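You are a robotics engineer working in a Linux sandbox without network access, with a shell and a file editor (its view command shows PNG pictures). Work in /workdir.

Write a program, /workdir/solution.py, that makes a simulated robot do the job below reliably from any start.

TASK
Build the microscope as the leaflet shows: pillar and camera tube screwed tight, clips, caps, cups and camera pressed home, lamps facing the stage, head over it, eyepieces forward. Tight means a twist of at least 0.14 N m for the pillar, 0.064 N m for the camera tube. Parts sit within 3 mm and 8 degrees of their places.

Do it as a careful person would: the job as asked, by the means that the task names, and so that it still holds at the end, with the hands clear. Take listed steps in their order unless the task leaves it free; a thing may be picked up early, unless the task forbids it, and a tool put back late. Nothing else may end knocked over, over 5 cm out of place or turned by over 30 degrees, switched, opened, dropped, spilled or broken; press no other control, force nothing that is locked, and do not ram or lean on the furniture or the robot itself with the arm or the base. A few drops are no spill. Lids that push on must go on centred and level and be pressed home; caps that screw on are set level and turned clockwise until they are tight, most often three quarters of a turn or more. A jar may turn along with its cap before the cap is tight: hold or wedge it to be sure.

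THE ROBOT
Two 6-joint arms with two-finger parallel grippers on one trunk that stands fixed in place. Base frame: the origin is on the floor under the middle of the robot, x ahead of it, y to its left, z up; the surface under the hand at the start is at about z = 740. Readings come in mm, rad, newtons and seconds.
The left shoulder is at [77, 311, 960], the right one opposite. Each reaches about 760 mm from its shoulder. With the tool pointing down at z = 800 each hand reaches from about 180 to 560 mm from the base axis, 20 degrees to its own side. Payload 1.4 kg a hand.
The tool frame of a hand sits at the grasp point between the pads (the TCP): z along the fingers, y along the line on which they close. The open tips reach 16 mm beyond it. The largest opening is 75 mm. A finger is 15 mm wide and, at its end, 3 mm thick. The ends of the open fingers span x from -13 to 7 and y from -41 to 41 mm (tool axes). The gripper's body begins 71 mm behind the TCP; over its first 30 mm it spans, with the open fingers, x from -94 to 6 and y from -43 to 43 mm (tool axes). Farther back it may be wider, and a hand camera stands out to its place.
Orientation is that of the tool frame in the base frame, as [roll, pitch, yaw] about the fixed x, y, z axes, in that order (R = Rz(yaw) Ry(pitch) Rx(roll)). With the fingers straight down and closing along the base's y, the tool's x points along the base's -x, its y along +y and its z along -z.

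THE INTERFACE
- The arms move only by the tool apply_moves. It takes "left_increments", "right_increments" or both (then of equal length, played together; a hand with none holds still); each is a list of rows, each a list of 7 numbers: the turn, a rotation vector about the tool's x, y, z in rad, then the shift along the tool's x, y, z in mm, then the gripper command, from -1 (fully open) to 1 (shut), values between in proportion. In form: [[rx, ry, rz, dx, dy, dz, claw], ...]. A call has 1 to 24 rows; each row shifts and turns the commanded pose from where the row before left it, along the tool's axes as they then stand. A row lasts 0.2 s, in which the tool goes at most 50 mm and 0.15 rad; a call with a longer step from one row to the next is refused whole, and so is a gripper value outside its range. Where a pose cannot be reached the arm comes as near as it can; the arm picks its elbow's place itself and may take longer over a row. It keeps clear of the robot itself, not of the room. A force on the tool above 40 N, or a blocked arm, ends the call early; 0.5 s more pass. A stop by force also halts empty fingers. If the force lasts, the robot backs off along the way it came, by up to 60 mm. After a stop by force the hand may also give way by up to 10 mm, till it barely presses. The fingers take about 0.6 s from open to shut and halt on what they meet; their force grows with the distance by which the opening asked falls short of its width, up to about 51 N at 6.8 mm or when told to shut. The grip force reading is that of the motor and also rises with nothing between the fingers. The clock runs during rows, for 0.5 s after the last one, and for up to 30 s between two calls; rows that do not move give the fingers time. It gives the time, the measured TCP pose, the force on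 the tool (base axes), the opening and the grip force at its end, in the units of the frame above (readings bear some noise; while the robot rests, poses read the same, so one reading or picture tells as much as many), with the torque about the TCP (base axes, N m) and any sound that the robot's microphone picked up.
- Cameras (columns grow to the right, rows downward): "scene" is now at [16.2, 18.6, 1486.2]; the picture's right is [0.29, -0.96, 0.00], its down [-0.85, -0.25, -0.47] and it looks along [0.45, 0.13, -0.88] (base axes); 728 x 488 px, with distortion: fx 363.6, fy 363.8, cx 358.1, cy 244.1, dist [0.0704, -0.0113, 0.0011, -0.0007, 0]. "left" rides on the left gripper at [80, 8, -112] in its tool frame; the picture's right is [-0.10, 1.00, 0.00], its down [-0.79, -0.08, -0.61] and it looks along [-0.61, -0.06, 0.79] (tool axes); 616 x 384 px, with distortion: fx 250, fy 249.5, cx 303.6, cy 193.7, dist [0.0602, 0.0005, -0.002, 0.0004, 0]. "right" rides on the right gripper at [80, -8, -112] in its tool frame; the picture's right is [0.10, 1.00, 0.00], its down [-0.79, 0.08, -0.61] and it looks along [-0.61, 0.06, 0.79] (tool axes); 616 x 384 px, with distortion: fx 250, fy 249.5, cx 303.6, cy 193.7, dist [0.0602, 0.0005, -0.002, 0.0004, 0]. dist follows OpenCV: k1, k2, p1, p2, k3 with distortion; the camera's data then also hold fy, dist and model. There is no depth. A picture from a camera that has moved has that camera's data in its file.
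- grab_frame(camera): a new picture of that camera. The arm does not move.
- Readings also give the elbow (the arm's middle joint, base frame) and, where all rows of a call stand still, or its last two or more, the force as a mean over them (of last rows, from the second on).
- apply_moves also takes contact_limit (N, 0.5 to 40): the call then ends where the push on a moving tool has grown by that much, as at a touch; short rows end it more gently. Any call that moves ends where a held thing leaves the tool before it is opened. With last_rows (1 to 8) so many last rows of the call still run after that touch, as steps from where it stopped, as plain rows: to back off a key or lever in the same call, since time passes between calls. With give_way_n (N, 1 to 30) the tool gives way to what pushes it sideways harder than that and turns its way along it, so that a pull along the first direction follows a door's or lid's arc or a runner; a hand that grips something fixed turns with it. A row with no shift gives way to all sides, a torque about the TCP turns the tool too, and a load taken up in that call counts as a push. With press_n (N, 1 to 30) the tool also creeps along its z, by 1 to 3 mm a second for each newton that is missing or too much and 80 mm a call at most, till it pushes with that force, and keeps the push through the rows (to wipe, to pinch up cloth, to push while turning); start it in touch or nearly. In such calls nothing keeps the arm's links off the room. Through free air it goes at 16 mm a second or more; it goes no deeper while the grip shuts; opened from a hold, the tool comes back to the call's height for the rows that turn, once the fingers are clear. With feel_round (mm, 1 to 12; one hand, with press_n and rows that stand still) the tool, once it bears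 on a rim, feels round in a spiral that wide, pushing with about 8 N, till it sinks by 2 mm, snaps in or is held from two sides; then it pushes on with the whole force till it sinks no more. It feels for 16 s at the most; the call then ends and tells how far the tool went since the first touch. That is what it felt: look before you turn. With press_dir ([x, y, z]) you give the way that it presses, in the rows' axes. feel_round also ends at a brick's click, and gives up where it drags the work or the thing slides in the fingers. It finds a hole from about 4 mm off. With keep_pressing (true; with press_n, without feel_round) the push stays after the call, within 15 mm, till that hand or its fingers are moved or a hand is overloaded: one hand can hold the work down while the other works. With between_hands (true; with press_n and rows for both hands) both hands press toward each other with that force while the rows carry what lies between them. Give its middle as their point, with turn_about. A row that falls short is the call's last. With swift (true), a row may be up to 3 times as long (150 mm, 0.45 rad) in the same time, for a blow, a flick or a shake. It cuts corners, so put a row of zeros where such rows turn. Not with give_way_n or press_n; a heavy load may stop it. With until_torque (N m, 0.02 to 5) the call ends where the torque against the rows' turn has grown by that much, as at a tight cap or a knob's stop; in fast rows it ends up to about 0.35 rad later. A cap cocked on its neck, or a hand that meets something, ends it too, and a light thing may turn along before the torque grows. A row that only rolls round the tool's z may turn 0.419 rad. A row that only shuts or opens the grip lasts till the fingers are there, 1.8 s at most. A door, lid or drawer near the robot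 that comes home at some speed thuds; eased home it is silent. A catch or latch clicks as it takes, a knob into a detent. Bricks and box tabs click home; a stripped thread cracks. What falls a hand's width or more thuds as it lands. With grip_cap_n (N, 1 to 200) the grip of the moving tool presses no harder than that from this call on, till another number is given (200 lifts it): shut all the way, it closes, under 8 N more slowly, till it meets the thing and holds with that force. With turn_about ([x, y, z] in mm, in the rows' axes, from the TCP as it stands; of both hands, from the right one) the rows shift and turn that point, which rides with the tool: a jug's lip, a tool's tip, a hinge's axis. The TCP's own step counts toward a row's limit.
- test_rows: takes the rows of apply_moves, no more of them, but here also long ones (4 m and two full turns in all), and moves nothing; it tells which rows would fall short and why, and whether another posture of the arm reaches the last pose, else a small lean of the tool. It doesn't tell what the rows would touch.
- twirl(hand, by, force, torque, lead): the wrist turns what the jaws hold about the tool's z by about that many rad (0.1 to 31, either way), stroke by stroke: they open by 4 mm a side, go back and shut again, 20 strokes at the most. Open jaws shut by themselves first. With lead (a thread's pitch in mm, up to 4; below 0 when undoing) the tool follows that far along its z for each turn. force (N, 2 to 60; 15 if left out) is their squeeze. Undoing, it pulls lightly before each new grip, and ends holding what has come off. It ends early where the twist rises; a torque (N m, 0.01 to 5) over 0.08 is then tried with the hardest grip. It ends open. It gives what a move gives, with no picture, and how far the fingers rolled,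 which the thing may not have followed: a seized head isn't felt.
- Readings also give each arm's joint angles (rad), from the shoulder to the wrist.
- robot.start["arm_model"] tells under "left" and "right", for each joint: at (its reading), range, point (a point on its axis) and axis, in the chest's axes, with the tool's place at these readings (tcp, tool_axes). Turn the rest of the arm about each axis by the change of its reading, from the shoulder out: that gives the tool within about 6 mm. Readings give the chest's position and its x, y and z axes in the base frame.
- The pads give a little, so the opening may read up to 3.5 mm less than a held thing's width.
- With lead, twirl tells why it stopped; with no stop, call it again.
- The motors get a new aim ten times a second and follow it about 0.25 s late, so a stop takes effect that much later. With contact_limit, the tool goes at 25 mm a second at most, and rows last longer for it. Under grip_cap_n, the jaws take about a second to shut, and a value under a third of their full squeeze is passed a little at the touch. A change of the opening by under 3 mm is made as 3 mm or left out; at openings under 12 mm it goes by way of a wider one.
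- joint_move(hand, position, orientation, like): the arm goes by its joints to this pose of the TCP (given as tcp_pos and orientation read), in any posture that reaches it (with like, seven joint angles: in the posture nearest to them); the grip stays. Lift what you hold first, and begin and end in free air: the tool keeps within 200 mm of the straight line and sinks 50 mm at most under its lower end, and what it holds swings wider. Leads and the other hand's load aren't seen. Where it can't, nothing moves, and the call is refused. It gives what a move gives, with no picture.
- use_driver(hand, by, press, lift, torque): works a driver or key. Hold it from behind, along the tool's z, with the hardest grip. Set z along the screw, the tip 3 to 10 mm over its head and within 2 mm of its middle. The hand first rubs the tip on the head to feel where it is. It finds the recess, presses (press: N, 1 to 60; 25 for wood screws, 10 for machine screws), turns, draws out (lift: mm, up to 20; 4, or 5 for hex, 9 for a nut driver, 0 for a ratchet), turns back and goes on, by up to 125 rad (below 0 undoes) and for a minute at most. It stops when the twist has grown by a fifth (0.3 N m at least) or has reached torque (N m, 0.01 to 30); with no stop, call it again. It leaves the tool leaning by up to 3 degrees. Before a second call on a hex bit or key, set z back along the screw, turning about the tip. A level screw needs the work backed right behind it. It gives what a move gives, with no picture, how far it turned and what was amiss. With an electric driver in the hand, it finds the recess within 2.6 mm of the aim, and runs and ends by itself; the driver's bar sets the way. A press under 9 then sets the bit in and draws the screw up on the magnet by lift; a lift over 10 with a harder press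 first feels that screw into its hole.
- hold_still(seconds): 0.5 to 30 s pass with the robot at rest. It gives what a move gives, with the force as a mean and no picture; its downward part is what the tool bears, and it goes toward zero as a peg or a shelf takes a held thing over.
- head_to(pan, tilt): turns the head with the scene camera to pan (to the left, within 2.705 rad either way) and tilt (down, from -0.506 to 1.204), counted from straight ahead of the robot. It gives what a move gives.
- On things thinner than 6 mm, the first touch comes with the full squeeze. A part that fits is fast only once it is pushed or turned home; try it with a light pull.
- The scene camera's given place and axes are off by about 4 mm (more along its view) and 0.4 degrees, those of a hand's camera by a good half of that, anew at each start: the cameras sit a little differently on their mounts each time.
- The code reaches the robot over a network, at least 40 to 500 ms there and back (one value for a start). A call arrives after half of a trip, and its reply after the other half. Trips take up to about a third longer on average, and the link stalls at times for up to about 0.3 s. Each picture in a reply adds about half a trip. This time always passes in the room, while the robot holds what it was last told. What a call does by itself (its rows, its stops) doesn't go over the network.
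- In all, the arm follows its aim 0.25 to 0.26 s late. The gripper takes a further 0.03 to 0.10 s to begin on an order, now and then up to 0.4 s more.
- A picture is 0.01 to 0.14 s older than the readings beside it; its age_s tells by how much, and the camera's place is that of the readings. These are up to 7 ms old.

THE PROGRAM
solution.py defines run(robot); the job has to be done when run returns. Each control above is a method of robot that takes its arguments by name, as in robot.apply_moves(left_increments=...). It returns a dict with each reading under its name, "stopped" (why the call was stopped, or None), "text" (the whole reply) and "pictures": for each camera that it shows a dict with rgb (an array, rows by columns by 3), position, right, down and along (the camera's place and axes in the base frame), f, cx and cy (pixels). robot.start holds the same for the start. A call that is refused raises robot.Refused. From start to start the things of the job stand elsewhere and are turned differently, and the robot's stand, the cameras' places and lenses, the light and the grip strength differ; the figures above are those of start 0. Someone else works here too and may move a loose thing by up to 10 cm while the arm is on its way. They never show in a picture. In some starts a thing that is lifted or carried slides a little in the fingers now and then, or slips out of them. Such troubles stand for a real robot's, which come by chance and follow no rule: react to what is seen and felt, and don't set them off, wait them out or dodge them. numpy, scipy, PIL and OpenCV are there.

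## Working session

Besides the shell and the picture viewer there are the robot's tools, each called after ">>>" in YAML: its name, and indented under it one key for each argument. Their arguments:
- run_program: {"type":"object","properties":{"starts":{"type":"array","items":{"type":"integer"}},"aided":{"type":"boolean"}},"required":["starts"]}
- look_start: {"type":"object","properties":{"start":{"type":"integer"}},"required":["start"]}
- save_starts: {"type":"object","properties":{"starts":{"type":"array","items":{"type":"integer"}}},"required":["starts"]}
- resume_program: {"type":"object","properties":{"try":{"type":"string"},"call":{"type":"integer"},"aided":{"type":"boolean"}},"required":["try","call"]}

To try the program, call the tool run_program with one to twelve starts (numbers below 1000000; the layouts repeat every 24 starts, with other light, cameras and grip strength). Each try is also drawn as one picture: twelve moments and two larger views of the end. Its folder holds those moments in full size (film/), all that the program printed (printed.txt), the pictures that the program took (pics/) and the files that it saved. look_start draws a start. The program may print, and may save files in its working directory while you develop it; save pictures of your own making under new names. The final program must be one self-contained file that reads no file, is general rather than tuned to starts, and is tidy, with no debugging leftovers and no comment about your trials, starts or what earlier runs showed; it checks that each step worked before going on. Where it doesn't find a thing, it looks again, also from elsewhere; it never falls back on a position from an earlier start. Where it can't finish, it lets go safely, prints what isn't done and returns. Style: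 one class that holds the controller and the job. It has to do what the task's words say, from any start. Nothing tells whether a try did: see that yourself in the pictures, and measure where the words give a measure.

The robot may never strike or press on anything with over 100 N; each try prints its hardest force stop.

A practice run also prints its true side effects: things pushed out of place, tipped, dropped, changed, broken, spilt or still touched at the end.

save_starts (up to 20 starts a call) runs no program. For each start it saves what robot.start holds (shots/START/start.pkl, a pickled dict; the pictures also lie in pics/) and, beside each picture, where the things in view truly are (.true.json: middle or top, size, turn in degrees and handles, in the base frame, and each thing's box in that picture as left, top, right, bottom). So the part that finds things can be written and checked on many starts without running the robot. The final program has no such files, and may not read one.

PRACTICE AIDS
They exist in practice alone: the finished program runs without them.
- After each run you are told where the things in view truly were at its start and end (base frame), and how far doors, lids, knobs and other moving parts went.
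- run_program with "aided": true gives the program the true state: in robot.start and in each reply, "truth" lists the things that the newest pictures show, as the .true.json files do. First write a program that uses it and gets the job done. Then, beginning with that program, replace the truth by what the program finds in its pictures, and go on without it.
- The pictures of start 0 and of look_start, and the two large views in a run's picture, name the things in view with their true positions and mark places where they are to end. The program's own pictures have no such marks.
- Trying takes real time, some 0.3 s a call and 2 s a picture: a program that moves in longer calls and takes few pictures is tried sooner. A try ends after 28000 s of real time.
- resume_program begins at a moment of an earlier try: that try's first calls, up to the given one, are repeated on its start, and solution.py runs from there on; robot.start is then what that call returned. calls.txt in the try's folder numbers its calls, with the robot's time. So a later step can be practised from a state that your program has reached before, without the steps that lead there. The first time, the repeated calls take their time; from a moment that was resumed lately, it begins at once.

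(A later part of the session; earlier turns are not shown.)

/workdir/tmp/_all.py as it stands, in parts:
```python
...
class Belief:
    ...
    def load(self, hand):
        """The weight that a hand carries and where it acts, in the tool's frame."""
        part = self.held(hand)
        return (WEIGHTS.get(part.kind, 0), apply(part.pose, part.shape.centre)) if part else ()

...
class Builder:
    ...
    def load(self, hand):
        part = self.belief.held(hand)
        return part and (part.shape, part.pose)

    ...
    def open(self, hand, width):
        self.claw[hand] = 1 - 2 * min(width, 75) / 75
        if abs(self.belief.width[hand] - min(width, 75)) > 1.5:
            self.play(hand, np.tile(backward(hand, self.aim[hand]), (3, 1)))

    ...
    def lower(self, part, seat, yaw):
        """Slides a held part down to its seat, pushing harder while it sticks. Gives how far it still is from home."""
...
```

```bash
cd /workdir; awk '$1>=192 && $1<=790' runs/036_start0/log.txt | cut -c1-210 | grep -v -E "poised|dipped| push |watch|held" | head -150
```

```text
192 bedded [-0.2  0.4 -0. ] 0.79  ~[-0.5 -0.5 -0.3] t1/0 y-85.0 z761.0
192 == DONE plate 
192 == SAVED plate clock 420 cpu 51 real 589
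192 plan clip 10.48 ((left 59.99))
196 review scene (None)
197 review left (0.43) ~[-3.5  0.9 -0.1] t90/90 y94.0 z745.0
199 review left (0.72) ~[-3.5  0.6 -0. ] t90/90 y94.0 z745.0
219 grasp clip [-0.7 0.1 -1.1|-0.5 0.6 0.0] 9.40 10.80
221 MOVED clip 0.68 0.70 [-2.0 0.8 1.2|0.4 1.2 -1.6]
221 review left (0.77) ~[-3.8  0.1  2.1] t93/92 y4.0 z768.0
224 review scene (0.46)
225 review left (0.75) ~[-1.9 -0.5 -0.2] t91/87 y104.0 z765.0
231 down [-0.5 3.3 2.0|1.1 0.2 -0.5]
234 review left (0.79) ~[-2.2 -0.4 -0.7] t91/90 y0.0 z745.0
234 plan clip 9.24 ((left 59.98))
237 review scene (0.65)
238 review left (0.77) ~[-2.1 -0.3 -0.7] t92/90 y0.0 z745.0
242 review left (0.78) ~[-2.  -0.3 -0.7] t92/90 y0.0 z745.0
259 grasp clip [-0.5 1.1 -1.6|0.6 0.4 0.1] 9.70 10.80
261 review left (0.74) ~[-1.9 -0.6 -2.8] t93/91 y-176.0 z772.0
265 review left (0.75 0.82) ~[ 1.7 -1.  -0.8] t1/2 y157.0 z787.0
287 confirm clip 0.78 [-0.2 -0.2 -0.3] tilt 1.54 yaw -114.70 ~[0. 0. 0.] t0/0 y-91.0 z760.0
290 bearing clip 17.73 20.96 9.00 ~[0. 0. 0.] t0/0 y-91.0 z760.0
290 confirm clip 0.61 [-0.3  0.2 -0.2] tilt 0.97 yaw -109.77
290 stroke clip left [109.8   0. ] 1.00 8.17 [ 0.  -0.   9.5]
293 review scene (0.74)
294 review left (0.63) ~[-0.7  0.7 -0.9] t1/0 y157.0 z765.0
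296 review left (0.51) ~[-0.7  0.6 -0.9] t1/0 y157.0 z765.0
300 grasp clip [-0.2 0.2 -0.1|0.4 0.7 0.1] 9.40 10.80
301 swivel [111.1   0. ] [109.8   0. ] 0.17
305 bearing clip -2.16 14.08 324.00 ~[0. 0. 0.] t0/0 y-91.0 z760.0
305 confirm clip 0.57 [ 0.  -0.  -0.3] tilt 1.62 yaw -69.65
305 stroke clip left [69.6  0. ] 1.00 8.33 [ 0.  -0.   9.5]
308 review scene (0.81)
309 review left (0.63) ~[-0.6  0.7 -1. ] t2/0 y-159.0 z765.0
311 review left (0.64) ~[-0.5  0.7 -1.1] t2/0 y-159.0 z765.0
315 grasp clip [-0.6 -0.3 -0.5|-0.0 -0.2 -0.1] 9.40 10.80
316 swivel [69.3  0. ] [67.6  0. ] 0.20
317 swivel [69.3  0. ] [69.8  0. ] 0.17
321 bearing clip 0.61 8.51 297.00 ~[0. 0. 0.] t0/0 y-91.0 z760.0
321 confirm clip 0.39 [ 0.2  0.  -0.3] tilt 1.85 yaw 0.45
323 bearing clip -0.29 0.73 342.00 ~[0. 0. 0.] t0/0 y-91.0 z760.0
323 confirm clip 0.42 [ 0.2  0.  -0.3] tilt 1.85 yaw 0.45
327 bearing clip -10.46 1.74 270.00 ~[0. 0. 0.] t0/0 y-91.0 z760.0
327 confirm clip 0.31 [ 0.2  0.  -0.3] tilt 1.86 yaw 0.45
327 == DONE clip 
327 == SAVED clip clock 682 cpu 113 real 904
327 plan clip 11.80 ((left 22.63) (left 59.98))
330 review scene (0.67)
331 review left (0.70) ~[-2.   0.9 -0.6] t92/90 y124.0 z745.0
338 review left (0.71) ~[-2.   0.9 -0.6] t92/90 y124.0 z745.0
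346 STRAINED (3.00 36.00 0.00 -80.00 5.00 2.00)
352 grasp clip [3.1 1.4 -1.0|0.2 -0.5 -0.0] 9.40 10.80
354 review left (0.71) ~[-1.4  1.1 -0.2] t92/91 y106.0 z767.0
358 review scene (None)
359 review left (0.71) ~[-1.4 -2.2 -0.9] t89/88 y31.0 z766.0
362 down [-3.5 1.4 -0.2|0.5 0.7 -0.1]
365 review left (0.56) ~[-1.7 -0.8 -0.8] t90/90 y-1.0 z745.0
365 plan clip 13.47 ((left 60.01))
368 review scene (None)
369 review left (0.76) ~[-1.7 -0.4 -0.6] t92/90 y-1.0 z745.0
372 review left (0.78) ~[-1.7 -0.3 -0.7] t94/90 y-1.0 z745.0
380 STRAINED (18.00 9.00 1.00 -78.00 22.00 15.00)
391 plan clip 15.44 ((left 2.45) (left 60.01))
395 review scene (None)
396 review left (0.25) ~[-4.8  1.7 -0.7] t94/90 y-15.0 z745.0
396 MOVED clip 0.25 0.48 [3.1 -3.0 -1.0|-16.0 -0.0 -13.3]
401 review left (0.46) ~[-2.4 -1.8 -2.9] t72/90 y-15.0 z745.0
408 grasp clip [-0.4 -0.2 -0.7|-0.3 -0.5 0.0] 9.70 10.80
410 review left (0.67) ~[-1.2 -1.4 -0.6] t78/90 y163.0 z772.0
413 review scene (None)
414 MOVED clip 0.50 0.50 [0.2 -0.1 0.5|8.2 5.8 -3.5]
414 review left (0.58) ~[-2.6 -1.  -0.5] t103/101 y-51.0 z767.0
419 STRAINED (-8.00 53.00 32.00 -54.00 -23.00 20.00)
424 down [4.0 -3.5 6.8|-0.4 1.1 0.8]
427 review left (0.34) ~[ 1.7 -9.7 -0.7] t90/60 y112.0 z745.0
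427 MOVED clip 0.35 0.46 [-2.2 7.3 -0.1|-29.8 -20.2 4.9]
427 plan clip 1.88 ((left 37.48))
431 review scene (0.65)
432 review left (0.57) ~[-1.6  0.2  0.5] t52/60 y112.0 z745.0
435 review left (0.57) ~[-1.6  0.1  0.4] t54/60 y112.0 z745.0
446 grasp clip [-0.9 0.2 -1.9|0.0 0.6 0.1] 0.00 10.80
448 TROUBLE the clip is not in the grip
451 SEARCH False (lamp clip)
469 find lamp 1.15 1.28 True True
469 find clip 1.15 1.26 True True
482 find lamp 1.15 1.27 True True
482 find clip 1.15 1.24 True True
482 SEARCHED () MB 607
482 == SAVED search clock 979 cpu 153 real 1205
482 plan clip 17.35 ((left 9.95) (left 60.01))
482 room lamp 1
487 review scene (0.70)
488 review right (0.73) ~[-3.1 -1.2 -0.2] t90/90 y-125.0 z748.0
492 review right (0.72) ~[-3.2 -1.3 -0.1] t90/90 y-125.0 z748.0
498 grasp lamp [-0.3 0.8 -0.6|-0.8 0.6 0.5] 13.70 14.60
500 review right (0.69) ~[-3.1 -1.4 -0.3] t88/89 y-75.0 z772.0
503 review scene (None)
504 review right (0.76) ~[ 0.2 -2.7 -0.2] t90/91 y52.0 z768.0
508 down [-1.1 -0.5 -0.5|0.2 -0.0 0.2]
511 review right (0.75) ~[ 0.  -2.8 -0.3] t89/90 y58.0 z748.0
511 plan clip 7.92 ((left 60.01))
517 review scene (0.53)
518 review left (0.74) ~[-2.4 -1.4  0.8] t91/90 y11.0 z745.0
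521 review left (0.75) ~[-2.5 -1.2  0.6] t91/90 y11.0 z745.0
539 grasp clip [-0.7 1.9 -1.8|0.7 0.5 0.0] 9.40 10.80
541 review left (0.19) ~[-0.8 -4.  -4.2] t92/89 y-170.0 z775.0
545 review left (0.56 0.79) ~[ 0.  -4.5  1.6] t5/4 y91.0 z783.0
565 MOVED clip 0.55 0.58 [-0.1 -0.9 -1.5|-5.5 3.3 -3.1] ~[0. 0. 0.] t0/0 y-91.0 z760.0
629 TROUBLE something is in the way of the clip
636 review scene (0.63)
637 review left (0.79) ~[-1.2 -2.1  4.9] t87/84 y-53.0 z770.0
643 down [-4.4 -1.6 0.6|-0.5 1.5 0.0]
646 review left (0.77) ~[-0.9 -2.   8. ] t89/90 y151.0 z745.0
646 TROUBLE in recovery the clip could not be laid down flat
648 SEARCH False (clip)
659 find clip 1.15 1.19 True True
667 find clip 1.15 1.16 True True
667 SEARCHED () MB 607
667 == SAVED search clock 1318 cpu 183 real 1514
667 plan clip 10.79 ((left 37.50))
671 review scene (0.72)
672 review left (0.60) ~[-2.5 -1.4 -0.3] t90/90 y151.0 z745.0
676 review left (0.71) ~[-2.6 -1.3 -0.3] t90/90 y151.0 z745.0
684 STRAINED (-39.00 24.00 22.00 -74.00 32.00 17.00)
686 grasp clip [-0.3 -1.5 -2.5|-0.6 -0.1 -0.5] 9.70 10.80
688 review left (0.75) ~[-2.1 -1.6  0.2] t90/90 y157.0 z769.0
692 review left (0.14 0.82) ~[-0.8 -0.9  0.1] t1/1 y74.0 z785.0
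716 bearing clip 1.21 2.17 198.00 ~[0. 0. 0.] t0/0 y-91.0 z760.0
716 confirm clip 0.39 [ 0.  0. -0.] tilt 0.00 yaw 163.73
719 bearing clip 15.86 16.05 351.00 ~[0. 0. 0.] t0/0 y-91.0 z760.0
719 confirm clip 0.60 [ 0.4 -0.2 -0.2] tilt 2.63 yaw 165.51
719 stroke clip left [-165.5    0. ] 1.00 6.83 [0.  0.  9.5]
722 review scene (0.78)
723 review left (0.37) ~[-0.5  0.7 -0.1] t2/0 y74.0 z765.0
725 review left (0.42) ~[-0.5  0.7 -0.1] t2/0 y74.0 z765.0
730 grasp clip [-0.8 0.2 0.3|0.1 1.0 0.1] 9.70 10.80
736 stroke clip left [-165.7    0. ] 0.78 8.48 [0.  0.  9.5]
740 review scene (0.47)
741 review left (0.12) ~[3.5 5.6 0.9] t3/0 y52.0 z764.0
743 review left (0.14) ~[3.5 5.6 0.9] t3/0 y52.0 z764.0
748 grasp clip [0.7 -0.3 0.4|-0.4 -0.6 -0.0] 9.70 10.80
749 swivel [-129.6    0. ] [-129.3    0. ] -0.07
753 bearing clip 1.09 1.26 351.00 ~[0. 0. 0.] t0/0 y-91.0 z760.0
753 confirm clip 0.42 [ 0.4 -0.2 -0.2] tilt 2.10 yaw 16.95
756 bearing clip -10.18 -0.67 63.00 ~[0. 0. 0.] t0/0 y-91.0 z760.0
756 confirm clip 0.32 [ 0.4 -0.2 -0.2] tilt 2.09 yaw 16.98
759 bearing clip 5.48 12.66 63.00 ~[0. 0. 0.] t0/0 y-91.0 z760.0
759 confirm clip 0.46 [ 0.3 -0.3 -0.1] tilt 1.79 yaw 16.40
759 stroke clip left [-16.4   0. ] 1.00 16.23 [-0.  -0.   9.5]
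```

```bash
cd /workdir; cat src/c_parts.py src/g_grips.py
```

```text
# ---------------------------------------------------------------- the kit

DECK = 22.0
TUBE_AXIS = np.array([0, -math.sin(30 * DEG), math.cos(30 * DEG)])


def ring(inner, outer, height, material, at=(0, 0, 0)):
    return lathe([(r, z, material) for r, z in ((inner, 0), (outer, 0), (outer, height), (inner, height), (inner, 0))], at)


def socket(x, y, mouth, bore):
    section = [(0, 0), (mouth, 0), (mouth, DECK), (bore, DECK - 2), (bore, DECK - 10), (0, DECK - 10)]
    return lathe([(r, z, BLACK) for r, z in section], (x, y, 0))


def post(x, y, radius, bore, height):
    return lathe([(0, 0, TRAY), (radius, 0, TRAY), (radius, height, TRAY), (bore, height, TRAY), (bore, 6, TRAY),
                  (0, 6, TRAY)], (x, y, 0))


SOCKETS = [(x, 10, 4.4, 2.2) for x in (-22, 22)] + [(x, 22, 6.4, 4.2) for x in (-64, 64)]
GOOSENECK = [(0, 0, 24.5), (0, -0.3, 45.6), (0, -6, 56.7), (0, -20.7, 61.1)]
SHAPES = {
    "base": Shape(
        block((-85, -110, 0), (85, 110, DECK), WHITE), *(socket(*s) for s in SOCKETS),
        lathe([(0, 0, WHITE), (30.3, 0, WHITE), (30.3, DECK, BLACK), (30.2, DECK - 3.5, BLACK), (20.1, DECK - 3.5, WHITE),
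               (20.1, DECK - 6.5, WHITE), (13.8, DECK - 6.5, CREAM), (0, DECK - 6.5, CREAM)], (0, -30, 0)),
        lathe([(0, DECK, WHITE), (18, DECK, WHITE), (18, 30, WHITE), (4.2, 30, METAL), (4.2, 40.5, METAL), (0, 40.5, METAL)],
              (0, 75, 0)),
        bores=[s[:3] for s in SOCKETS] + [(0, -30, 30.2)]),
    "filter": Shape(rod((0, 0, 0), (0, 0, 3), 20, BLUE)),
    "plate": Shape(rod((0, 0, 0), (0, 0, 5), 30, BLACK)),
    "clip": Shape(
        lathe([(r, z, METAL) for r, z in ((0, -8.3), (0.8, -8.3), (1.6, -6.4), (1.6, 0), (5.25, 0), (5.25, 13.2), (4.2, 14.2),
                                          (0, 14.2))]),
        block((-3.6, -38.5, 2.3), (3.6, -4.5, 3.6), METAL), spacing=1.5),
    "lamp": Shape(
        lathe([(0, -11, METAL), (3, -11, METAL), (4, -9.5, METAL), (4, 0, BLACK), (7.3, 0, BLACK), (7.3, 20.5, BLACK),
               (5.2, 24.5, BLACK), (0, 24.5, BLACK)]),
        *(rod(a, b, 2.4, METAL) for a, b in zip(GOOSENECK, GOOSENECK[1:])),
        lathe([(0, 0, BLACK), (4.8, 0, BLACK), (8.5, 6.4, BLACK), (8.5, 20.5, BLACK), (7.3, 20.5, CREAM), (0, 20.5, CREAM)],
              (0, -15.2, 59.7), (0, -math.cos(32 * DEG), -math.sin(32 * DEG))), spacing=2),
    "pillar": Shape(lathe([(r, z, METAL) for r, z in ((0, 13), (4.3, 13), (4.3, 0), (11, 0), (11, 148.8), (9, 150.8),
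                                                      (7.2, 150.8), (7.2, 158), (0, 158))])),
    "sleeve": Shape(ring(11.5, 16, 70, BLACK)),
    "arm": Shape(
        ring(11.8, 22.2, 46, WHITE), ring(27, 34.2, 17.5, WHITE, (0, -105.5, 0)),
        block((-17, -58.5, 0), (17, -14, 46), WHITE, 1), block((-15, -76.5, 0), (15, -56, 17.6), WHITE, 1),
        *(lathe([(0, 17, BLACK), (14.35, 17, BLACK), (14.35, 31, BLACK), (13.3, 32, BLACK), (0, 32, BLACK)],
                (0, -39.4, 26.7), way * X) for way in (1, -1))),
    "cap": Shape(lathe([(r, z, BLACK) for r, z in ((0, 8), (7.3, 8), (7.3, 0), (13, 0), (13, 12.2), (11.1, 16), (0, 16))]),
                 spacing=2),
    "head": Shape(
        lathe([(0, -33, BLACK), (20.5, -33, BLACK), (25, -23, BLACK), (25, 0, WHITE), (32, 0, WHITE), (32, 6, WHITE),
               (29.4, 11, BLACK), (29.4, 23, WHITE), (29.4, 27.4, WHITE), (0, 27.4, WHITE)]),
        block((-28, -26, 27.4), (28, 32, 61), WHITE, 3), block((-45, -56.5, 30), (45, -20.5, 56.5), WHITE, 3),
        lathe([(0, 61, METAL), (10, 61, METAL), (10, 67.5, METAL), (7.2, 67.5, BLACK), (0, 67.5, BLACK)], (0, 8, 0)),
        *(lathe([(r, z, BLACK) for r, z in ((0, -42), (15, -42), (15, 0), (12, 0), (12, -21), (0, -21))],
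                (x, -56.4, 82.7), TUBE_AXIS) for x in (-28, 28))),
    "tube": Shape(lathe([(0, 10, BLACK), (10, 10, METAL), (10, 0, METAL), (15, 0, METAL), (15, 13.4, BLACK),
                         (15, 27.1, METAL), (15, 32.1, METAL), (14, 33.1, METAL), (10.2, 33.1, BLACK), (10.2, 39.3, BLACK),
                         (0, 39.3, BLACK)]), spacing=2),
    "camera": Shape(
        block((-19, -19, 6), (19, 19, 36), BLUE, 2.3), ring(10.4, 15, 6, BLACK), rod((0, 0, 35), (0, 0, 36.1), 9, BLACK),
        spacing=2),
    "eyepiece": Shape(lathe([(0, -19.5, METAL), (11.3, -19.5, METAL), (11.3, 0, BLACK), (14.5, 0, BLACK), (14.5, 23.3, BLACK),
                             (12.5, 23.3, BLACK), (12.5, 26.4, BLACK), (11.2, 27.9, BLACK), (10.2, 27.9, WHITE),
                             (7.1, 27.9, BLACK), (0, 27.9, BLACK)]), spacing=2),
    "cup": Shape(lathe([(r, z, BLACK) for r, z in ((12.4, 0), (15.8, 0), (16.9, 13.5), (12.4, 13.5), (10, 6), (12.4, 5),
                                                   (12.4, 0))]), spacing=2),
    "wide tray": Shape(
        block((-120, -70, 0), (180, 70, 4.5), TRAY), rod((0, 0, 4.5), (0, 0, 14), 15, TRAY),
        rod((-80, 0, 4.5), (-80, 0, 14), 12, TRAY), post(71, 12, 7, 3, 19), post(116, 12, 7, 3, 19),
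        post(159, 52, 9.5, 4.6, 21), post(159, -27, 9.5, 4.6, 21), spacing=4),
    "small tray": Shape(block((-170, -68, 0), (40, 52, 4.5), TRAY), ring(26, 32, 42, TRAY, (-100, 0, 0)), spacing=4),
    "leaflet": Shape(solid([(x, y, z) for x, z in ((0, 0), (190, 243), (196, 240), (196, 0)) for y in (-218, 218)], NOTHING), spacing=10),
}
WEIGHTS = {"head": 0.78, "arm": 0.4, "pillar": 0.27, "sleeve": 0.06, "tube": 0.07, "camera": 0.07, "eyepiece": 0.06, "lamp": 0.03}


def finger(way):
    cuts = [[(x, way * y, z) for x in (7.5, back) for y in (inner, outer)] for z, back, inner, outer in FINGER_SECTIONS]
    return Shape(solid(cuts[0] + cuts[1], HAND), solid(cuts[1] + cuts[2], HAND), solid(sum(cuts[2:], []), HAND), spacing=2)


FINGER_SECTIONS = [(16.2, -3, 0, 3), (-9, -24, 0.1, 6.8), (-36, -58, 2.3, 18.1), (-50, -93, 3.5, 24), (-68, -93, 4.5, 24)]
FINGERS = {way: finger(way) for way in (1, -1)}
GRIPPER = Shape(block((-94, -52, -101), (6, 52, -71), NOTHING), block((-2, -64, -72), (9, 64, -59), NOTHING),
                rod((-44, 0, -100), (-44, 0, -200), 38, NOTHING), block((-10, -14, -140), (98, 14, -127), NOTHING), spacing=50)
LINKS = [Shape(rod((0, 0, -45), (0, 0, length + 45), 52, NOTHING), spacing=50) for length in (264, 252, 74)]
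BENCH = Shape(block((0, -600, 0), (1100, -45, 25), NOTHING), block((450, -600, 0), (1100, -60, 120), NOTHING), spacing=50)
TRUNK = Shape(block((-200, -405, 815), (157, 405, 897), NOTHING), rod((0, 0, 897), (0, 0, 1400), 35, NOTHING),
              *(rod((60, y, 897), (60, y, 1000), 55, NOTHING) for y in (300, -300)), spacing=50)


# ---------------------------------------------------------------- how the parts are held, and where they go

ROUND = {"filter", "plate", "pillar", "sleeve", "cap", "tube", "eyepiece", "cup"}
SWIVELS = {"clip", "lamp", "arm", "head"}
STEP = 7.5 * DEG
TIP, PAD = [(2.2, 14), (5, 13.7)], [(2, 11), (0, 5), (-4, 0)]
CORNERS = np.array([(7.5, 0, 16.2), (2.2, 0, 16.2), (-7, 0, 16.2)])


def around(point, width, cost, depths, count=1, axis=Z):
    """Handles across a round piece, in so many directions; the point may be given by its height on the part's axis.

    A depth is the x and z of a point of the pads, or the way up of a part that is taken with the fingertips on the table."""
    point = np.array(point) if np.ndim(point) else point * Z
    return [(point, rot(2 * math.pi * i / count * axis) @ cross(axis, X), width, cost, depths) for i in range(count)]


def across(point, closing, width, cost, depths=PAD):
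    return [(np.array(point), way * closing, width, cost, depths) for way in (1, -1)]


HANDLES = {
    "filter": around(1.5, 40, 0, [Z]),
    "plate": around(2.5, 60, 0, [Z]),
    "clip": around(9.5, 10.8, 0, TIP, 24) + around(11.7, 10.8, 0, TIP, 24) + around(5, 10.8, 0.5, TIP, 12)
    + across((0, -13, 3), Z, 1, 1, TIP) + across((0, -28, 3), Z, 1, 1.2, TIP)
    + [h for z in range(9, 18) for h in across(z * Z, Y, 10.8, -0.8, [X, -X])],
    "lamp": around(13.5, 14.6, 0, TIP, 24) + around(8.5, 14.6, 0, [(2.2, 15)], 24)
    + [h for i in range(6) for h in across((0, -26.6, 52.6), spin(0, 32 * DEG) @ spin(1, 30 * DEG * i) @ Z, 17, 2.5 if i else 1.5, TIP)]
    + around(35, 4.8, 1.2, TIP, 24),
    "pillar": around(70, 22, 0.2, PAD[1:]) + around(100, 22, 0, PAD[1:]) + around(130, 22, 0.1, PAD[1:]),
    "sleeve": around(45, 32, 0, PAD[1:]) + around(58, 32, 0.1, PAD[:2]),
    "arm": around(34, 44.4, 0.2, PAD, 24) + around(22, 44.4, 0.2, PAD[1:], 24) + across((0, -39.4, 28), X, 64, 0.3)
    + [h for a in range(-90, 91, 45) for h in across(rot(a * DEG * Z) @ [0, -30.6, 10] - 105.5 * Y, rot(a * DEG * Z) @ Y, 7.2, 3, PAD[:1])],
    "cap": around(7.5, 26, 0, TIP + PAD[:1]) + around(10, 26, 0.5, TIP),
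    "head": [h for y, z, cost in ((-9, 44, 0), (-3, 46, 0.2), (7, 47, 0.7), (18, 48, 1.5), (4, 37, 0.5)) for h in across((0, y, z), X, 56, cost)]
    + around(17, 58.8, 0.3, PAD[:2], 24) + around(-11, 50, 5, PAD[:2], 24)
    + [h for x in (-1, 1) for h in across((37 * x, -38.5, 42), Y, 36, 2) + across((37 * x, -40, 43.2), Z, 26.5, 2)
       + around([28 * x, -56.4, 82.7] - 12 * TUBE_AXIS, 30, 7, PAD[:2], 12, TUBE_AXIS)],
    "tube": around(17, 30, 0, PAD) + around(25, 30, 0.1, PAD[:2]) + around(9, 30, 0.5, PAD[:1]),
    "camera": around(22, 38, 0, PAD) + around(29, 38, 0.1, TIP + PAD[:2]),
    "eyepiece": around(13, 29, 0, PAD) + around(18, 29, 0.3, TIP),
    "cup": around(8, 32.9, 0, TIP + PAD[:1]) + around(9.5, 32.9, 2, [(2.2, 19)]) + around(8.5, 32.9, 4, [(2.2, 23)]),
}
TOPS = {"plate": (5, 0), "filter": (3, 12), "clip": (14.2, 0), "cap": (16, 8), "camera": (36, 18), "cup": (13.5, 26)}


class Grips:
    """The ways to pinch one kind of part: the tool's pose in the part's frame, the pinched point, width and cost,
    and by how much the fingers open beyond that width to come at it."""

    def __init__(self, kind):
        found, shape = [], SHAPES[kind]
        for point, closing, width, cost, depths in HANDLES[kind]:
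            for tilt in np.arange(-24, 24) * STEP:
                down = rot(tilt * closing) @ unit(cross(closing, cross(closing, Z if abs(closing[2]) < 0.99 else X)))
                axes = np.column_stack([cross(closing, down), closing, down])
                for x, z in depths if len(depths[0]) == 2 else self.flush(shape, axes, point, depths):
                    found.append((frame(point - axes @ [x, 0, z], axes), point, width, cost + 0.02 * max(z - 5, 0)))
        tools, points, widths, costs = (np.array(column, float) for column in zip(*found))
        if kind == "clip":
            post = spread(np.linalg.inv(tools), np.outer(np.arange(0.1, 13.2, 0.2), Z))
            bite = 0.2 * ((np.abs(post[..., 0]) < 7.2) & (post[..., 2] < 16.2)).sum(1)
            costs += 0.8 * np.maximum(5.5 - bite, 0) * (widths > 5)
        kept = self.room(shape, tools, widths) > -0.3
        tools, points, widths, costs, spares = tools[kept], points[kept], widths[kept], costs[kept], np.array([7, 10, 14])
        room = np.array([np.minimum(*(self.room(shape, tools @ frame(-back * Z), np.minimum(widths + spare, 75)) for back in (0, 12)))
                         for spare in spares])
        room = np.minimum(np.minimum.accumulate(np.where(room < spares[:, None] / 2 - 0.6, room, 4)), 3.5)
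        risk = np.where(room > 0.3, 3 / (np.abs(room) + 0.5) - 0.75, np.inf) + 0.06 * (14 - spares[:, None])
        kept = np.isfinite(risk.min(0))
        self.tools, self.points, self.widths = tools[kept], points[kept], widths[kept]
        self.costs, self.spares = (costs + risk.min(0))[kept], spares[risk.argmin(0)][kept]
        self.weak = ((self.points - self.tools[:, :3, 3]) * self.tools[:, :3, 2]).sum(1) > 17

    @staticmethod
    def room(shape, tools, widths):
        """The least gap between a shape and the gripper at each of these poses and openings."""
        inside = spread(tools, BALLS[:, :3] + widths[:, None, None] * BALLS[:, 4:] * Y)
        gaps = np.array([shape.distance(points) for points in inside.swapaxes(0, 1)]).T
        return (gaps - BALLS[:, 3] - 4.3 * (BALLS[:, 2] < -60)).min(1)

    @staticmethod
    def flush(shape, axes, point, ups):
        """The points of the pads that take a part so that the fingers end level with its underside."""
        for up in ups:
            if up @ axes[:, 2] < -0.6:
                corner = min(CORNERS, key=lambda corner: up @ axes @ corner + 1e-3 * abs(corner[0] - 2))
                yield (corner + (((point - shape.cloud) @ up).max() - 0.8) * up @ axes)[::2]

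    @classmethod
    @functools.cache
    def of(cls, kind):
        return cls(kind)


def about_z(pose, angles):
    return pose @ frames(np.zeros(3), spin(2, angles))


def twins(kind, pose):
    """The poses that a part may be taken to have when it has this one, as far as they are of use for a grip."""
    if kind not in ROUND:
        return about_z(pose, np.arange(4 if kind == "camera" else 1) * math.pi / 2)
    if abs(pose[2, 2]) > 0.7:
        return about_z(pose, np.arange(24) * 2 * STEP)
    return about_z(pose, math.atan2(pose[2, 1], pose[2, 0]) + np.array([0, math.pi]))


class Seat:
    """Where a part goes on another and how it is made fast.

    It slides in by entry, of which it goes free under a light push; it finds its way in from catch off, may then
    lean by so many degrees, and is let go at drop above its place."""

    def __init__(self, kind, on, place, entry, free, catch, lean, fit=None, axes=None, drop=0.0):
        self.kind, self.on, self.pose, self.fit = kind, on, frame(place, axes), fit
        self.entry, self.free, self.catch, self.lean, self.drop = entry, free, catch, lean, drop
        self.parent, self.part, self.fast, self.flaw = None, None, False, "its turn has not come"


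def leaflet_steps():
    """The seats in the leaflet's order. Each names the kind of part that bears it."""
    lean, aim = spin(0, 30 * DEG), math.atan2(64, 52)
    return [
        [Seat("filter", "base", (0, -30, DECK - 6.5), 6.5, 1.2, 1, 0.3, drop=2.2)],
        [Seat("plate", "base", (0, -30, DECK - 3.5), 3.5, 0.8, 1, 0.3, drop=2.7)],
        [Seat("clip", "base", (x, 10, DECK), 8.3, 4.8, 1, 1.5, "press") for x in (-22, 22)],
        [Seat("lamp", "base", (way * 64, 22, DECK), 11, 5, 1.2, 3, None, spin(2, -way * aim)) for way in (-1, 1)],
        [Seat("pillar", "base", (0, 75, 30), 10.5, 4, 1.2, 0.3, "screw")],
        [Seat("sleeve", "pillar", (0, 0, 0), 158, 5, 3, 0.5)],
        [Seat("arm", "pillar", (0, 0, 70), 88, 5, 3, 1.2)],
        [Seat("cap", "pillar", (0, 0, 150.8), 7.2, 3, 1.2, 1, "press")],
        [Seat("head", "arm", (0, -105.5, 17.5), 33, 7, 3.5, 0.7)],
        [Seat("tube", "head", (0, 8, 61), 6.5, 3, 1.2, 0.5, "screw")],
        [Seat("camera", "tube", (0, 0, 33.1), 6.2, 3, 1.2, 1, "press")],
        [Seat("eyepiece", "head", (x, -56.4, 82.7), 19.5, 5, 1.2, 1.5, None, lean) for x in (-28, 28)],
        [Seat("cup", "eyepiece", (0, 0, 23.3), 4.6, 2, 1.2, 2, "press") for _ in range(2)]]


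def resting(kind, up, place=(0, 0), yaw=0.0):
    """The pose of a part that is laid on the table with this direction of its own upward, its middle over a place."""
    shape, axes = SHAPES[kind], spin(2, yaw) @ rot(swing(up, Z) if up[2] > -0.999 else math.pi * X)
    for _ in range(4):
        down, (normals, depths) = -axes[2], shape.hull
        with np.errstate(divide="ignore"):
            face = normals[np.where(normals @ down > 0, depths / (normals @ down), np.inf).argmin()]
        axes = rot(swing(axes @ face, -Z)) @ axes
    return frame([*(place - (axes @ shape.middle)[:2]), TABLE - (shape.cloud @ axes[2]).min()], axes)


RESTS = {kind: [Z] for kind in HANDLES}
RESTS.update(clip=[X, -X], lamp=[X, -X], tube=[Z, X], eyepiece=[Z, X], camera=[Z, X])
```

```bash
cd /workdir; cat > dev/t63.py <<'EOF'
"clip strokes: hand turn vs true turn"
import sys,glob,re,pickle,numpy as np
for run in sorted(glob.glob('/workdir/runs/03[56]_start*')):
    T=pickle.load(open(run+'/truth.pkl','rb'))
    L=open(run+'/log.txt').read().split('\n')
    base=[x for v in T.values() for x in v if x['name']=='microscope base'][0]
    def clips(n): return [x for x in T[n] if x['name']=='stage clip' and x['centre'][2]>760 and np.hypot(*(np.array(x['centre'][:2])-base['centre'][:2]))<90 and x['tilt']<20]
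    cur=None
    for i,l in enumerate(L):
        w=l.split()
        if w[1:2]==['stroke']: cur=w[2]; n0=int(w[0]); st=l
        if w[1:2]==['swivel'] and cur=='clip' and L[i+1].split()[1:2]!=['swivel'] :
            n=int(w[0]); ks=sorted(T)
            b=[k for k in ks if k<n and clips(k)][-1:]; a=[k for k in ks if k>n and clips(k)][:1]
            pop=any('pop' in x.lower() and n0<=int(x.split()[1])<=n+3 for x in L if 'SOUND' in x)
            snap=[int(x.split()[1])-n for x in L if 'SOUND' in x and 'pop' not in x.lower() and n0<=int(x.split()[1])<=n+3]
            f=lambda k:[(int((x['yaw']-base['yaw']+180)%360-180),x['centre'][2]) for x in clips(k[0])] if k else None
            print(run[-11:],n,st.split()[3],'tilt',st.split(']')[1].split()[1],re.sub(r' +',' ',l.split('swivel')[1]),f(b),'->',f(a),'POP'*pop,snap)
EOF
python dev/t63.py
```

```text
Traceback (most recent call last):
  File "/workdir/dev/t63.py", line 18, in <module>
    print(run[-11:],n,st.split()[3],'tilt',st.split(']')[1].split()[1],re.sub(r' +',' ',l.split('swivel')[1]),f(b),'->',f(a),'POP'*pop,snap)
                                           ~~~~~~~~~~~~~~~~~~~~~~~~^^^
IndexError: list index out of range
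```

```bash
cd /workdir; sed -i "s/'tilt',st.split(\']\')\[1\].split()\[1\],/'',/" dev/t63.py; python - <<'EOF'
s=open('/workdir/dev/t63.py').read()
import re
s=s[:s.index("            print(")]+"            print(run[-11:],n,re.sub(r' +',' ',st.split('clip')[1]),'|',re.sub(r' +',' ',l.split('swivel')[1]),f(b),'->',f(a),'POP'*pop,snap)\n"
open('/workdir/dev/t63.py','w').write(s)
EOF
python dev/t63.py | sed 's/ 0\. \]/]/g; s/\[ 0\. -0\. /[/; s/\[0\. 0\. /[/' | cut -c1-200
```

```text
035_start10 788  left 45.62 45.62 28.49 [-0. -0. 9.5] |  45.62 45.78 0.08 [(-48, 765.0), (-1, 765.0)] -> [(-1, 766.0), (-1, 765.0)] POP []
035_start11 254  left 77.90 77.90 30.58 [9.5] |  74.89 74.86 0.06 [(-69, 765.0)] -> [(-10, 764.0)] POP [2]
035_start11 279  left 10.07 10.07 22.58 [9.5] |  10.59 10.39 0.07 [(-10, 764.0)] -> [(-5, 764.0)] POP [2]
035_start11 412  left 31.98 31.98 28.39 [-0. 0. 9.5] |  31.44 31.32 0.08 [(-5, 764.0), (-31, 765.0)] -> [(-5, 764.0), (-1, 766.0)] POP []
035_start14 407  left 13.07 13.07 30.30 [9.5] |  12.68 12.52 0.04 [(11, 765.0), (-13, 765.0)] -> [(11, 765.0), (-2, 764.0)] POP [2]
035_start20 464  left 29.27 29.27 15.63 [9.5] |  28.36 28.12 0.04 [(-26, 765.0)] -> [(2, 764.0)] POP [2]
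035_start20 577  right 84.34 84.34 23.63 [9.5] |  84.34 84.43 0.02 [(-31, 765.0), (2, 764.0)] -> [(51, 765.0), (2, 764.0)] POP [2]
035_start20 602  right -47.95 -47.95 21.77 [-0. -0. 9.5] |  -47.95 -47.78 -0.02 [(51, 765.0), (2, 764.0)] -> [(4, 765.0), (2, 764.0)] POP [2]
035_start23 261  left 89.27 89.27 14.88 [-0. -0. 9.5] |  88.11 88.30 -0.01 [(-88, 765.0)] -> [(1, 766.0)] POP []
035_start23 760  left 59.87 59.87 16.34 [9.5] |  57.59 57.58 0.02 [(1, 766.0), (-58, 765.0)] -> [(1, 766.0), (0, 766.0)] POP []
/035_start4 447  left 23.10 17.32 52.59 [ 0. 0. 11.7] |  23.73 23.50 0.06 [(-27, 765.0)] -> [(-14, 764.0)] POP [2]
/035_start4 583  left 27.53 27.53 52.45 [-0. 0. 9.5] |  25.98 25.68 0.12 [(-2, 765.0), (-14, 764.0)] -> [(15, 765.0), (-14, 764.0)]  []
/035_start4 608  left -7.06 -7.06 51.82 [9.5] |  -16.64 -16.74 -0.05 [(15, 765.0), (-14, 764.0)] -> [(-2, 764.0), (-14, 764.0)] POP [2]
/035_start5 432  left 73.91 73.91 38.29 [-0. -0. 9.5] |  71.81 71.54 0.08 [(-76, 765.0)] -> [(-8, 765.0)] POP [2]
/035_start5 455  left 6.73 6.73 37.48 [-0. 0. 9.5] |  6.94 6.49 0.05 [(-8, 765.0)] -> [(-3, 764.0)] POP [2]
/035_start5 562  left 43.75 43.75 39.37 [-0. -0. 9.5] |  33.94 34.01 0.04 [(-3, 764.0), (-34, 765.0)] -> [(-3, 764.0), (-7, 766.0)] POP []
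/035_start5 588  left 6.74 6.74 36.59 [-0. 0. 9.5] |  7.00 6.88 0.04 [(-3, 764.0), (-7, 766.0)] -> [(-3, 764.0), (-1, 766.0)]  []
/035_start9 654  left 175.33 175.33 8.04 [-0. -0. 9.5] |  175.33 175.19 0.07 [(-177, 765.0)] -> [(-2, 765.0)] POP [2]
/036_start0 301  left [109.8] 1.00 8.17 [9.5] |  [111.1] [109.8] 0.17 [(-112, 765.0)] -> [(-68, 765.0)]  []
/036_start0 317  left [69.6] 1.00 8.33 [9.5] |  [69.3] [69.8] 0.17 [(-68, 765.0)] -> [(-68, 765.0)]  []
/036_start0 749  left [-165.7] 0.78 8.48 [9.5] |  [-129.6] [-129.3] -0.07 [(143, 764.0), (-68, 765.0)] -> [(80, 765.0), (-68, 765.0)] POP [2]
/036_start0 771  left [-16.4] 1.00 16.23 [-0. -0. 9.5] |  [-16.7] [-15.6] -0.18 [(80, 765.0), (-68, 765.0)] -> [(80, 764.0), (-68, 765.0)] POP [2]
/036_start0 1898  left [18.2] 0.33 44.71 [13.] |  [6.1] [5.1] 1.04 [(80, 764.0), (-68, 765.0)] -> [(80, 764.0), (-68, 765.0)] POP [-1]
/036_start1 345  left [67.1] 1.00 16.18 [-0. 0. 9.5] |  [67.3] [66.5] 0.14 [(-69, 765.0)] -> [(-69, 765.0)]  []
/036_start1 365  left [5.9] 1.00 15.69 [-0. 0. 9.5] |  [7.8] [6.8] 0.09 [(-69, 765.0)] -> [(-69, 764.0)] POP [2]
/036_start1 386  left [-75. 0.] 1.00 15.59 [9.5] |  [-74.8] [-74.3] -0.08 [(-69, 764.0)] -> [(-143, 765.0)]  []
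/036_start1 408  left [6.3] 1.00 15.11 [-0. 0. 9.5] |  [7.9] [6.8] 0.06 [(-143, 765.0)] -> [(-136, 764.0)] POP [2]
/036_start1 433  left [-75.1] 1.00 15.17 [9.5] |  [-75. 0.] [-75. 0.] -0.03 [(-136, 764.0)] -> [(149, 765.0)] POP [2]
/036_start1 550  left [63.8] 1.00 23.80 [-0. -0. 9.5] |  [63.1] [62.2] 0.15 [(-63, 765.0), (149, 765.0)] -> [(-20, 765.0), (149, 765.0)] POP [0]
/036_start1 571  left [19.8] 1.00 22.91 [9.5] |  [19.5] [19.4] 0.07 [(-20, 765.0), (149, 765.0)] -> [(0, 766.0), (149, 765.0)] POP []
/036_start1 1511  left [17.5] 0.33 46.04 [-0. 0. 15.] |  [5.8] [5. 0.] 0.88 [(0, 766.0), (149, 765.0)] -> [(0, 766.0), (148, 764.0)] POP []
036_start12 302  left [-178.8] 1.00 7.26 [9.5] |  [-179. 0.] [-178.8] -0.06 [(179, 765.0)] -> [(46, 765.0)] POP [2]
036_start12 324  left [-46.5] 1.00 7.07 [9.5] |  [-46.4] [-46. 0.] -0.10 [(46, 765.0)] -> [(41, 765.0)] POP [1]
036_start12 343  left [-42.2] 1.00 7.51 [9.5] |  [-41.9] [-40.7] -0.21 [(41, 765.0)] -> [(41, 765.0)]  []
036_start12 359  left [-42.1] 1.00 7.87 [9.5] |  [-41.8] [-40.6] -0.17 [(41, 765.0)] -> [(41, 765.0)]  []
036_start12 376  left [-41.6] 1.00 7.76 [9.5] |  [-41.5] [-40.3] -0.15 [(41, 765.0)] -> [(16, 765.0)]  []
036_start12 395  left [-16.7] 1.00 7.28 [9.5] |  [-16.4] [-14.8] -0.19 [(16, 765.0)] -> [(16, 765.0)]  []
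036_start12 415  left [-16. 0.] 1.00 2.29 [-0. 0. 9.5] |  [-15.9] [-15.8] -0.23 [(16, 765.0)] -> [(16, 765.0)]  []
036_start12 432  left [-16.4] 1.00 2.71 [9.5] |  [-16. 0.] [-16. 0.] -0.21 [(16, 765.0)] -> [(16, 765.0)]  []
036_start12 452  left [-15.7] 1.00 10.73 [9.5] |  [-16.4] [-15.3] -0.19 [(16, 765.0)] -> [(4, 765.0)] POP [0]
036_start12 468  left [-4.5] 1.00 7.59 [9.5] |  [-4.3] [-3.5] -0.19 [(4, 765.0)] -> [(4, 765.0)]  []
036_start12 487  left [-4.6] 1.00 7.06 [-0. 0. 9.5] |  [-4.9] [-3.7] -0.15 [(4, 765.0)] -> [(4, 765.0)]  []
036_start12 764  left [24.8] 1.00 15.50 [-0. 0. 9.5] |  [24.6] [23.1] 0.23 [(-25, 765.0), (4, 765.0)] -> [(-25, 765.0), (4, 765.0)]  []
036_start12 781  left [24.8] 1.00 15.19 [-0. -0. 9.5] |  [24.6] [23.2] 0.24 [(-25, 765.0), (4, 765.0)] -> [(-25, 765.0), (4, 765.0)]  []
036_start12 799  left [25. 0.] 1.00 15.37 [9.5] |  [24.7] [24.4] 0.05 [(-25, 765.0), (4, 765.0)] -> [(-11, 764.0), (4, 765.0)] POP [2]
036_start12 819  left [10.2] 1.00 15.76 [9.5] |  [10. 0.] [9. 0.] 0.13 [(-11, 764.0), (4, 765.0)] -> [(-11, 764.0), (4, 765.0)]  []
036_start12 837  left [9.6] 1.00 15.58 [9.5] |  [9.6] [9.2] 0.11 [(-11, 764.0), (4, 765.0)] -> [(-5, 765.0), (4, 765.0)] POP [1]
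036_start13 395  left [-115.3] 0.94 37.21 [9.5] |  [-108.1] [-107.7] -0.16 [(117, 765.0)] -> [(117, 765.0)]  []
036_start13 415  left [-120.4] 0.94 36.65 [9.5] |  [-113.3] [-113.1] -0.04 [(117, 765.0)] -> [(55, 765.0)] POP [2]
036_start13 433  left [-54.5] 1.00 30.09 [9.5] |  [-54.6] [-54.4] -0.07 [(55, 765.0)] -> [(22, 765.0)] POP [2]
036_start13 451  left [-22.2] 1.00 29.54 [-0. 0. 9.5] |  [-22.6] [-22.1] -0.06 [(22, 765.0)] -> [(22, 764.0)] POP [2]
036_start13 472  left [-22.3] 1.00 28.71 [-0. 0. 9.5] |  [-22.7] [-22.4] -0.03 [(22, 764.0)] -> [(14, 764.0)] POP []
036_start13 512  left [-14.8] 1.00 28.64 [-0. 0. 9.5] |  [-15. 0.] [-14.6] -0.04 [(14, 765.0)] -> [(12, 764.0)] POP []
036_start13 542  left [-12.5] 1.00 28.68 [-0. 0. 9.5] |  [-12.8] [-11.6] -0.22 [(12, 765.0)] -> [(12, 764.0)] POP []
036_start13 832  left [-106.7] 1.00 45.13 [-0. 0. 9.5] |  [-106.7] [-106.4] -0.19 [(12, 765.0), (101, 765.0)] -> [(12, 765.0), (101, 764.0)] POP [2]
036_start13 852  left [-7.3] 1.00 37.29 [9.5] |  [-7.3] [-6.9] -0.06 [(12, 765.0), (101, 764.0)] -> [(12, 765.0), (97, 765.0)] POP [2]
036_start16 319  left [-75.3] 1.00 29.12 [9.5] |  [-75.3] [-74.5] -0.17 [(-180, 765.0)] -> [(-180, 764.0)] POP [2]
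036_start17 315  left [52.5] 1.00 16.21 [9.5] |  [52.5] [51. 0.] 0.25 [(-54, 765.0)] -> [(-35, 765.0)]  []
036_start17 338  left [-73.7] 1.00 15.89 [9.5] |  [-73.6] [-72.5] -0.21 [(-35, 765.0)] -> [(-80, 765.0)]  []
036_start18 365  left [48.1] 1.00 25.16 [-0. -0. 9.5] |  [48. 0.] [47.1] 0.13 [(-44, 765.0)] -> [(-44, 765.0)]  []
036_start18 388  left [-74.5] 1.00 23.53 [-0. 0. 9.5] |  [-74.5] [-74.2] -0.09 [(-44, 765.0)] -> [(-77, 764.0)] POP [2]
036_start18 528  left [45.4] 1.00 23.60 [9.5] |  [45.2] [44.2] 0.20 [(-77, 764.0), (-45, 765.0)] -> [(-77, 764.0), (-45, 765.0)]  []
036_start18 542  left [45.5] 1.00 30.83 [9.5] |  [45.2] [44.3] 0.15 [(-77, 764.0), (-45, 765.0)] -> [(-77, 764.0), (-45, 765.0)]  []
036_start18 557  left [45.1] 1.00 30.36 [9.5] |  [45.1] [45. 0.] 0.07 [(-77, 764.0), (-45, 765.0)] -> [(-77, 764.0), (-22, 764.0)] POP [2]
036_start18 571  left [22.1] 1.00 29.57 [9.5] |  [22.3] [22.1] 0.04 [(-77, 764.0), (-22, 764.0)] -> [(-77, 764.0), (-6, 764.0)] POP [2]
036_start18 587  left [6.5] 1.00 28.95 [9.5] |  [6.9] [6.4] 0.10 [(-77, 764.0), (-6, 764.0)] -> [(-77, 764.0), (-1, 764.0)] POP [2]
/036_start2 329  right [26.5] 1.00 23.34 [-0. -0. 9.5] |  [26.2] [26. 0.] 0.04 [(-29, 765.0)] -> [(-19, 765.0)] POP [1]
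/036_start2 351  right [19.2] 1.00 22.86 [-0. -0. 9.5] |  [19.1] [18.7] 0.02 [(-19, 765.0)] -> [(-14, 766.0)] POP []
/036_start2 386  right [14.1] 1.00 22.52 [-0. 0. 9.5] |  [14.3] [13.4] 0.18 [(-14, 765.0)] -> [(-14, 765.0)]  []
/036_start2 409  right [14. 0.] 1.00 22.12 [-0. -0. 9.5] |  [14.3] [13.4] 0.11 [(-14, 765.0)] -> [(-14, 765.0)]  []
/036_start2 425  right [14.3] 1.00 22.12 [-0. -0. 9.5] |  [14.5] [13.3] 0.13 [(-14, 765.0)] -> [(-14, 765.0)]  []
/036_start2 447  right [14.7] 1.00 22.40 [-0. -0. 9.5] |  [14.4] [13.3] 0.13 [(-14, 765.0)] -> [(-14, 765.0)]  []
/036_start2 462  right [14.2] 1.00 21.96 [-0. 0. 9.5] |  [14.4] [13.5] 0.12 [(-14, 765.0)] -> [(-14, 765.0)]  []
/036_start2 475  right [14.4] 1.00 22.08 [-0. 0. 9.5] |  [14.4] [13.3] 0.09 [(-14, 765.0)] -> [(-14, 765.0)]  []
/036_start2 499  left [14.3] 1.00 25.08 [-0. 0. 9.5] |  [13.9] [13.8] 0.08 [(-14, 765.0)] -> [(-6, 765.0)] POP [2]
/036_start2 519  left [6. 0.] 1.00 23.90 [-0. 0. 9.5] |  [6.1] [5.5] 0.03 [(-6, 765.0)] -> [(-4, 764.0)] POP [2]
/036_start2 629  right [45.7] 1.00 19.91 [-0. 0. 9.5] |  [45.2] [44.6] 0.10 [(-45, 765.0), (-4, 764.0)] -> [(-45, 764.0), (-4, 764.0)] POP [2]
/036_start2 645  right [45.3] 1.00 21.47 [9.5] |  [45.4] [44.2] 0.20 [(-45, 764.0), (-4, 764.0)] -> [(-45, 764.0), (-4, 764.0)]  []
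/036_start2 660  right [45.4] 1.00 14.77 [9.5] |  [45.4] [45.3] 0.03 [(-45, 764.0), (-4, 764.0)] -> [(-31, 766.0), (-4, 764.0)] POP []
/036_start2 699  right [30.6] 1.00 15.80 [9.5] |  [30.7] [30.9] 0.04 [(-31, 765.0), (-4, 764.0)] -> [(0, 764.0), (-4, 764.0)] POP [2]
/036_start3 333  left [74.6] 1.00 8.11 [9.5] |  [76.1] [75.4] 0.11 [(-78, 765.0)] -> [(-78, 765.0)]  []
/036_start3 603  left [75.7] 1.00 15.27 [9.5] |  [75. 0.] [75. 0.] 0.11 [(-78, 765.0), (-77, 765.0)] -> [(-78, 765.0), (-76, 765.0)] POP [2]
/036_start3 623  left [-16.1] 1.00 15.57 [9.5] |  [-16.1] [-15.6] -0.09 [(-78, 765.0), (-76, 765.0)] -> [(-78, 765.0), (-91, 764.0)] POP [2]
/036_start3 642  left [87.7] 1.00 22.49 [-0. 0. 9.5] |  [87.8] [87.2] 0.19 [(-78, 765.0), (-91, 764.0)] -> [(-77, 765.0), (-71, 765.0)]  []
/036_start3 662  left [-17.3] 1.00 16.70 [9.5] |  [-17.3] [-16.8] -0.06 [(-77, 765.0), (-71, 765.0)] -> [(-77, 765.0), (-88, 765.0)] POP [2]
/036_start7 414  right [-74.3] 1.00 28.98 [9.5] |  [-74.3] [-74.1] -0.05 [(-69, 765.0)] -> [(-115, 764.0)] POP [2]
/036_start7 440  left [109.3] 1.00 41.26 [9.5] |  [110.3] [110. 0.] 0.19 [(-115, 764.0)] -> [(-93, 765.0)]  []
/036_start7 467  left [18.1] 1.00 25.23 [-0. -0. 9.5] |  [19.5] [18.7] 0.15 [(-93, 765.0)] -> [(-93, 765.0)]  []
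/036_start7 485  left [93. 0.] 1.00 26.03 [9.5] |  [94.5] [93.2] 0.16 [(-93, 765.0)] -> [(-72, 765.0)]  []
/036_start7 506  left [18. 0.] 1.00 26.73 [9.5] |  [17.9] [17.9] 0.06 [(-72, 765.0)] -> [(-54, 764.0)] POP [2]
/036_start7 527  left [54.8] 1.00 26.41 [9.5] |  [54.8] [54.9] 0.05 [(-54, 764.0)] -> [(-27, 766.0)] POP []
/036_start7 711  right [25.4] 1.00 60.24 [ 0. 0. 11.7] |  [25.3] [24. 0.] 0.21 [(-24, 765.0)] -> [(-24, 765.0)]  []
/036_start8 424  left [162.8] 0.82 19.45 [9.5] |  [133.2] [132. 0.] 0.20 [(-165, 765.0)] -> [(-165, 765.0)]  []
/036_start8 443  left [29. 0.] 1.00 26.82 [-0. 0. 9.5] |  [29. 0.] [27.5] 0.18 [(-165, 765.0)] -> [(-165, 765.0)]  []
/036_start8 731  left [96.6] 0.92 30.17 [-0. -0. 9.5] |  [89.2] [88.6] 0.18 [(-165, 765.0), (-100, 765.0)] -> [(-165, 765.0), (-99, 765.0)] POP [2]
/036_start8 757  left [-16.6] 1.00 23.73 [9.5] |  [-16.9] [-15.5] -0.21 [(-165, 765.0), (-99, 765.0)] -> [(-165, 765.0), (-99, 765.0)]  []
/036_start8 775  left [95.4] 0.92 29.58 [-0. -0. 9.5] |  [88.1] [88. 0.] 0.02 [(-165, 765.0), (-99, 765.0)] -> [(-165, 765.0), (-64, 765.0)] POP [2]
/036_start8 796  left [64.2] 1.00 23.00 [-0. -0. 9.5] |  [63.6] [62.9] 0.19 [(-165, 765.0), (-64, 765.0)] -> [(-165, 765.0), (-44, 765.0)]  []
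/036_start8 818  left [44.1] 1.00 23.24 [-0. 0. 9.5] |  [44. 0.] [44. 0.] 0.06 [(-165, 765.0), (-44, 765.0)] -> [(-165, 765.0), (-19, 764.0)] POP [2]
/036_start8 840  left [19.4] 1.00 22.40 [9.5] |  [19.4] [19.3] 0.07 [(-165, 765.0), (-19, 764.0)] -> [(-165, 765.0), (-12, 764.0)] POP [2]
/036_start8 855  left [12.1] 1.00 22.27 [-0. -0. 9.5] |  [12.2] [11.9] 0.08 [(-165, 765.0), (-12, 764.0)] -> [(-165, 765.0), (-9, 764.0)] POP []
/036_start8 896  left [8.7] 1.00 23.36 [-0. 0. 9.5] |  [8.9] [7.8] 0.18 [(-165, 765.0), (-9, 765.0)] -> [(-165, 765.0), (-9, 765.0)]  []
/036_start8 918  left [8.7] 1.00 45.57 [-0. 0. 9.5] |  [8.4] [7.8] 0.20 [(-165, 765.0), (-9, 765.0)] -> [(-165, 765.0), (-8, 765.0)] POP [0]
/036_start8 940  left [7.7] 1.00 44.06 [9.5] |  [7.6] [7.3] 0.18 [(-165, 765.0), (-8, 765.0)] -> [(-165, 765.0), (-8, 765.0)]  []
/036_start8 957  left [7.6] 1.00 43.42 [9.5] |  [7.3] [7.1] 0.20 [(-165, 765.0), (-8, 765.0)] -> [(-165, 765.0), (-8, 765.0)]  []
/036_start8 973  left [6.8] 1.00 41.99 [9.5] |  [6.8] [6.5] 0.28 [(-165, 765.0), (-8, 765.0)] -> [(-165, 765.0), (-8, 765.0)]  []
/036_start8 988  left [7.1] 1.00 41.56 [9.5] |  [6.9] [6.9] 0.28 [(-165, 765.0), (-8, 765.0)] -> [(-165, 765.0), (-8, 765.0)]  []
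/036_start8 1011  left [7.4] 1.00 41.96 [9.5] |  [7.2] [6.7] 0.20 [(-165, 765.0), (-8, 765.0)] -> [(-165, 765.0), (-8, 765.0)]  []
```

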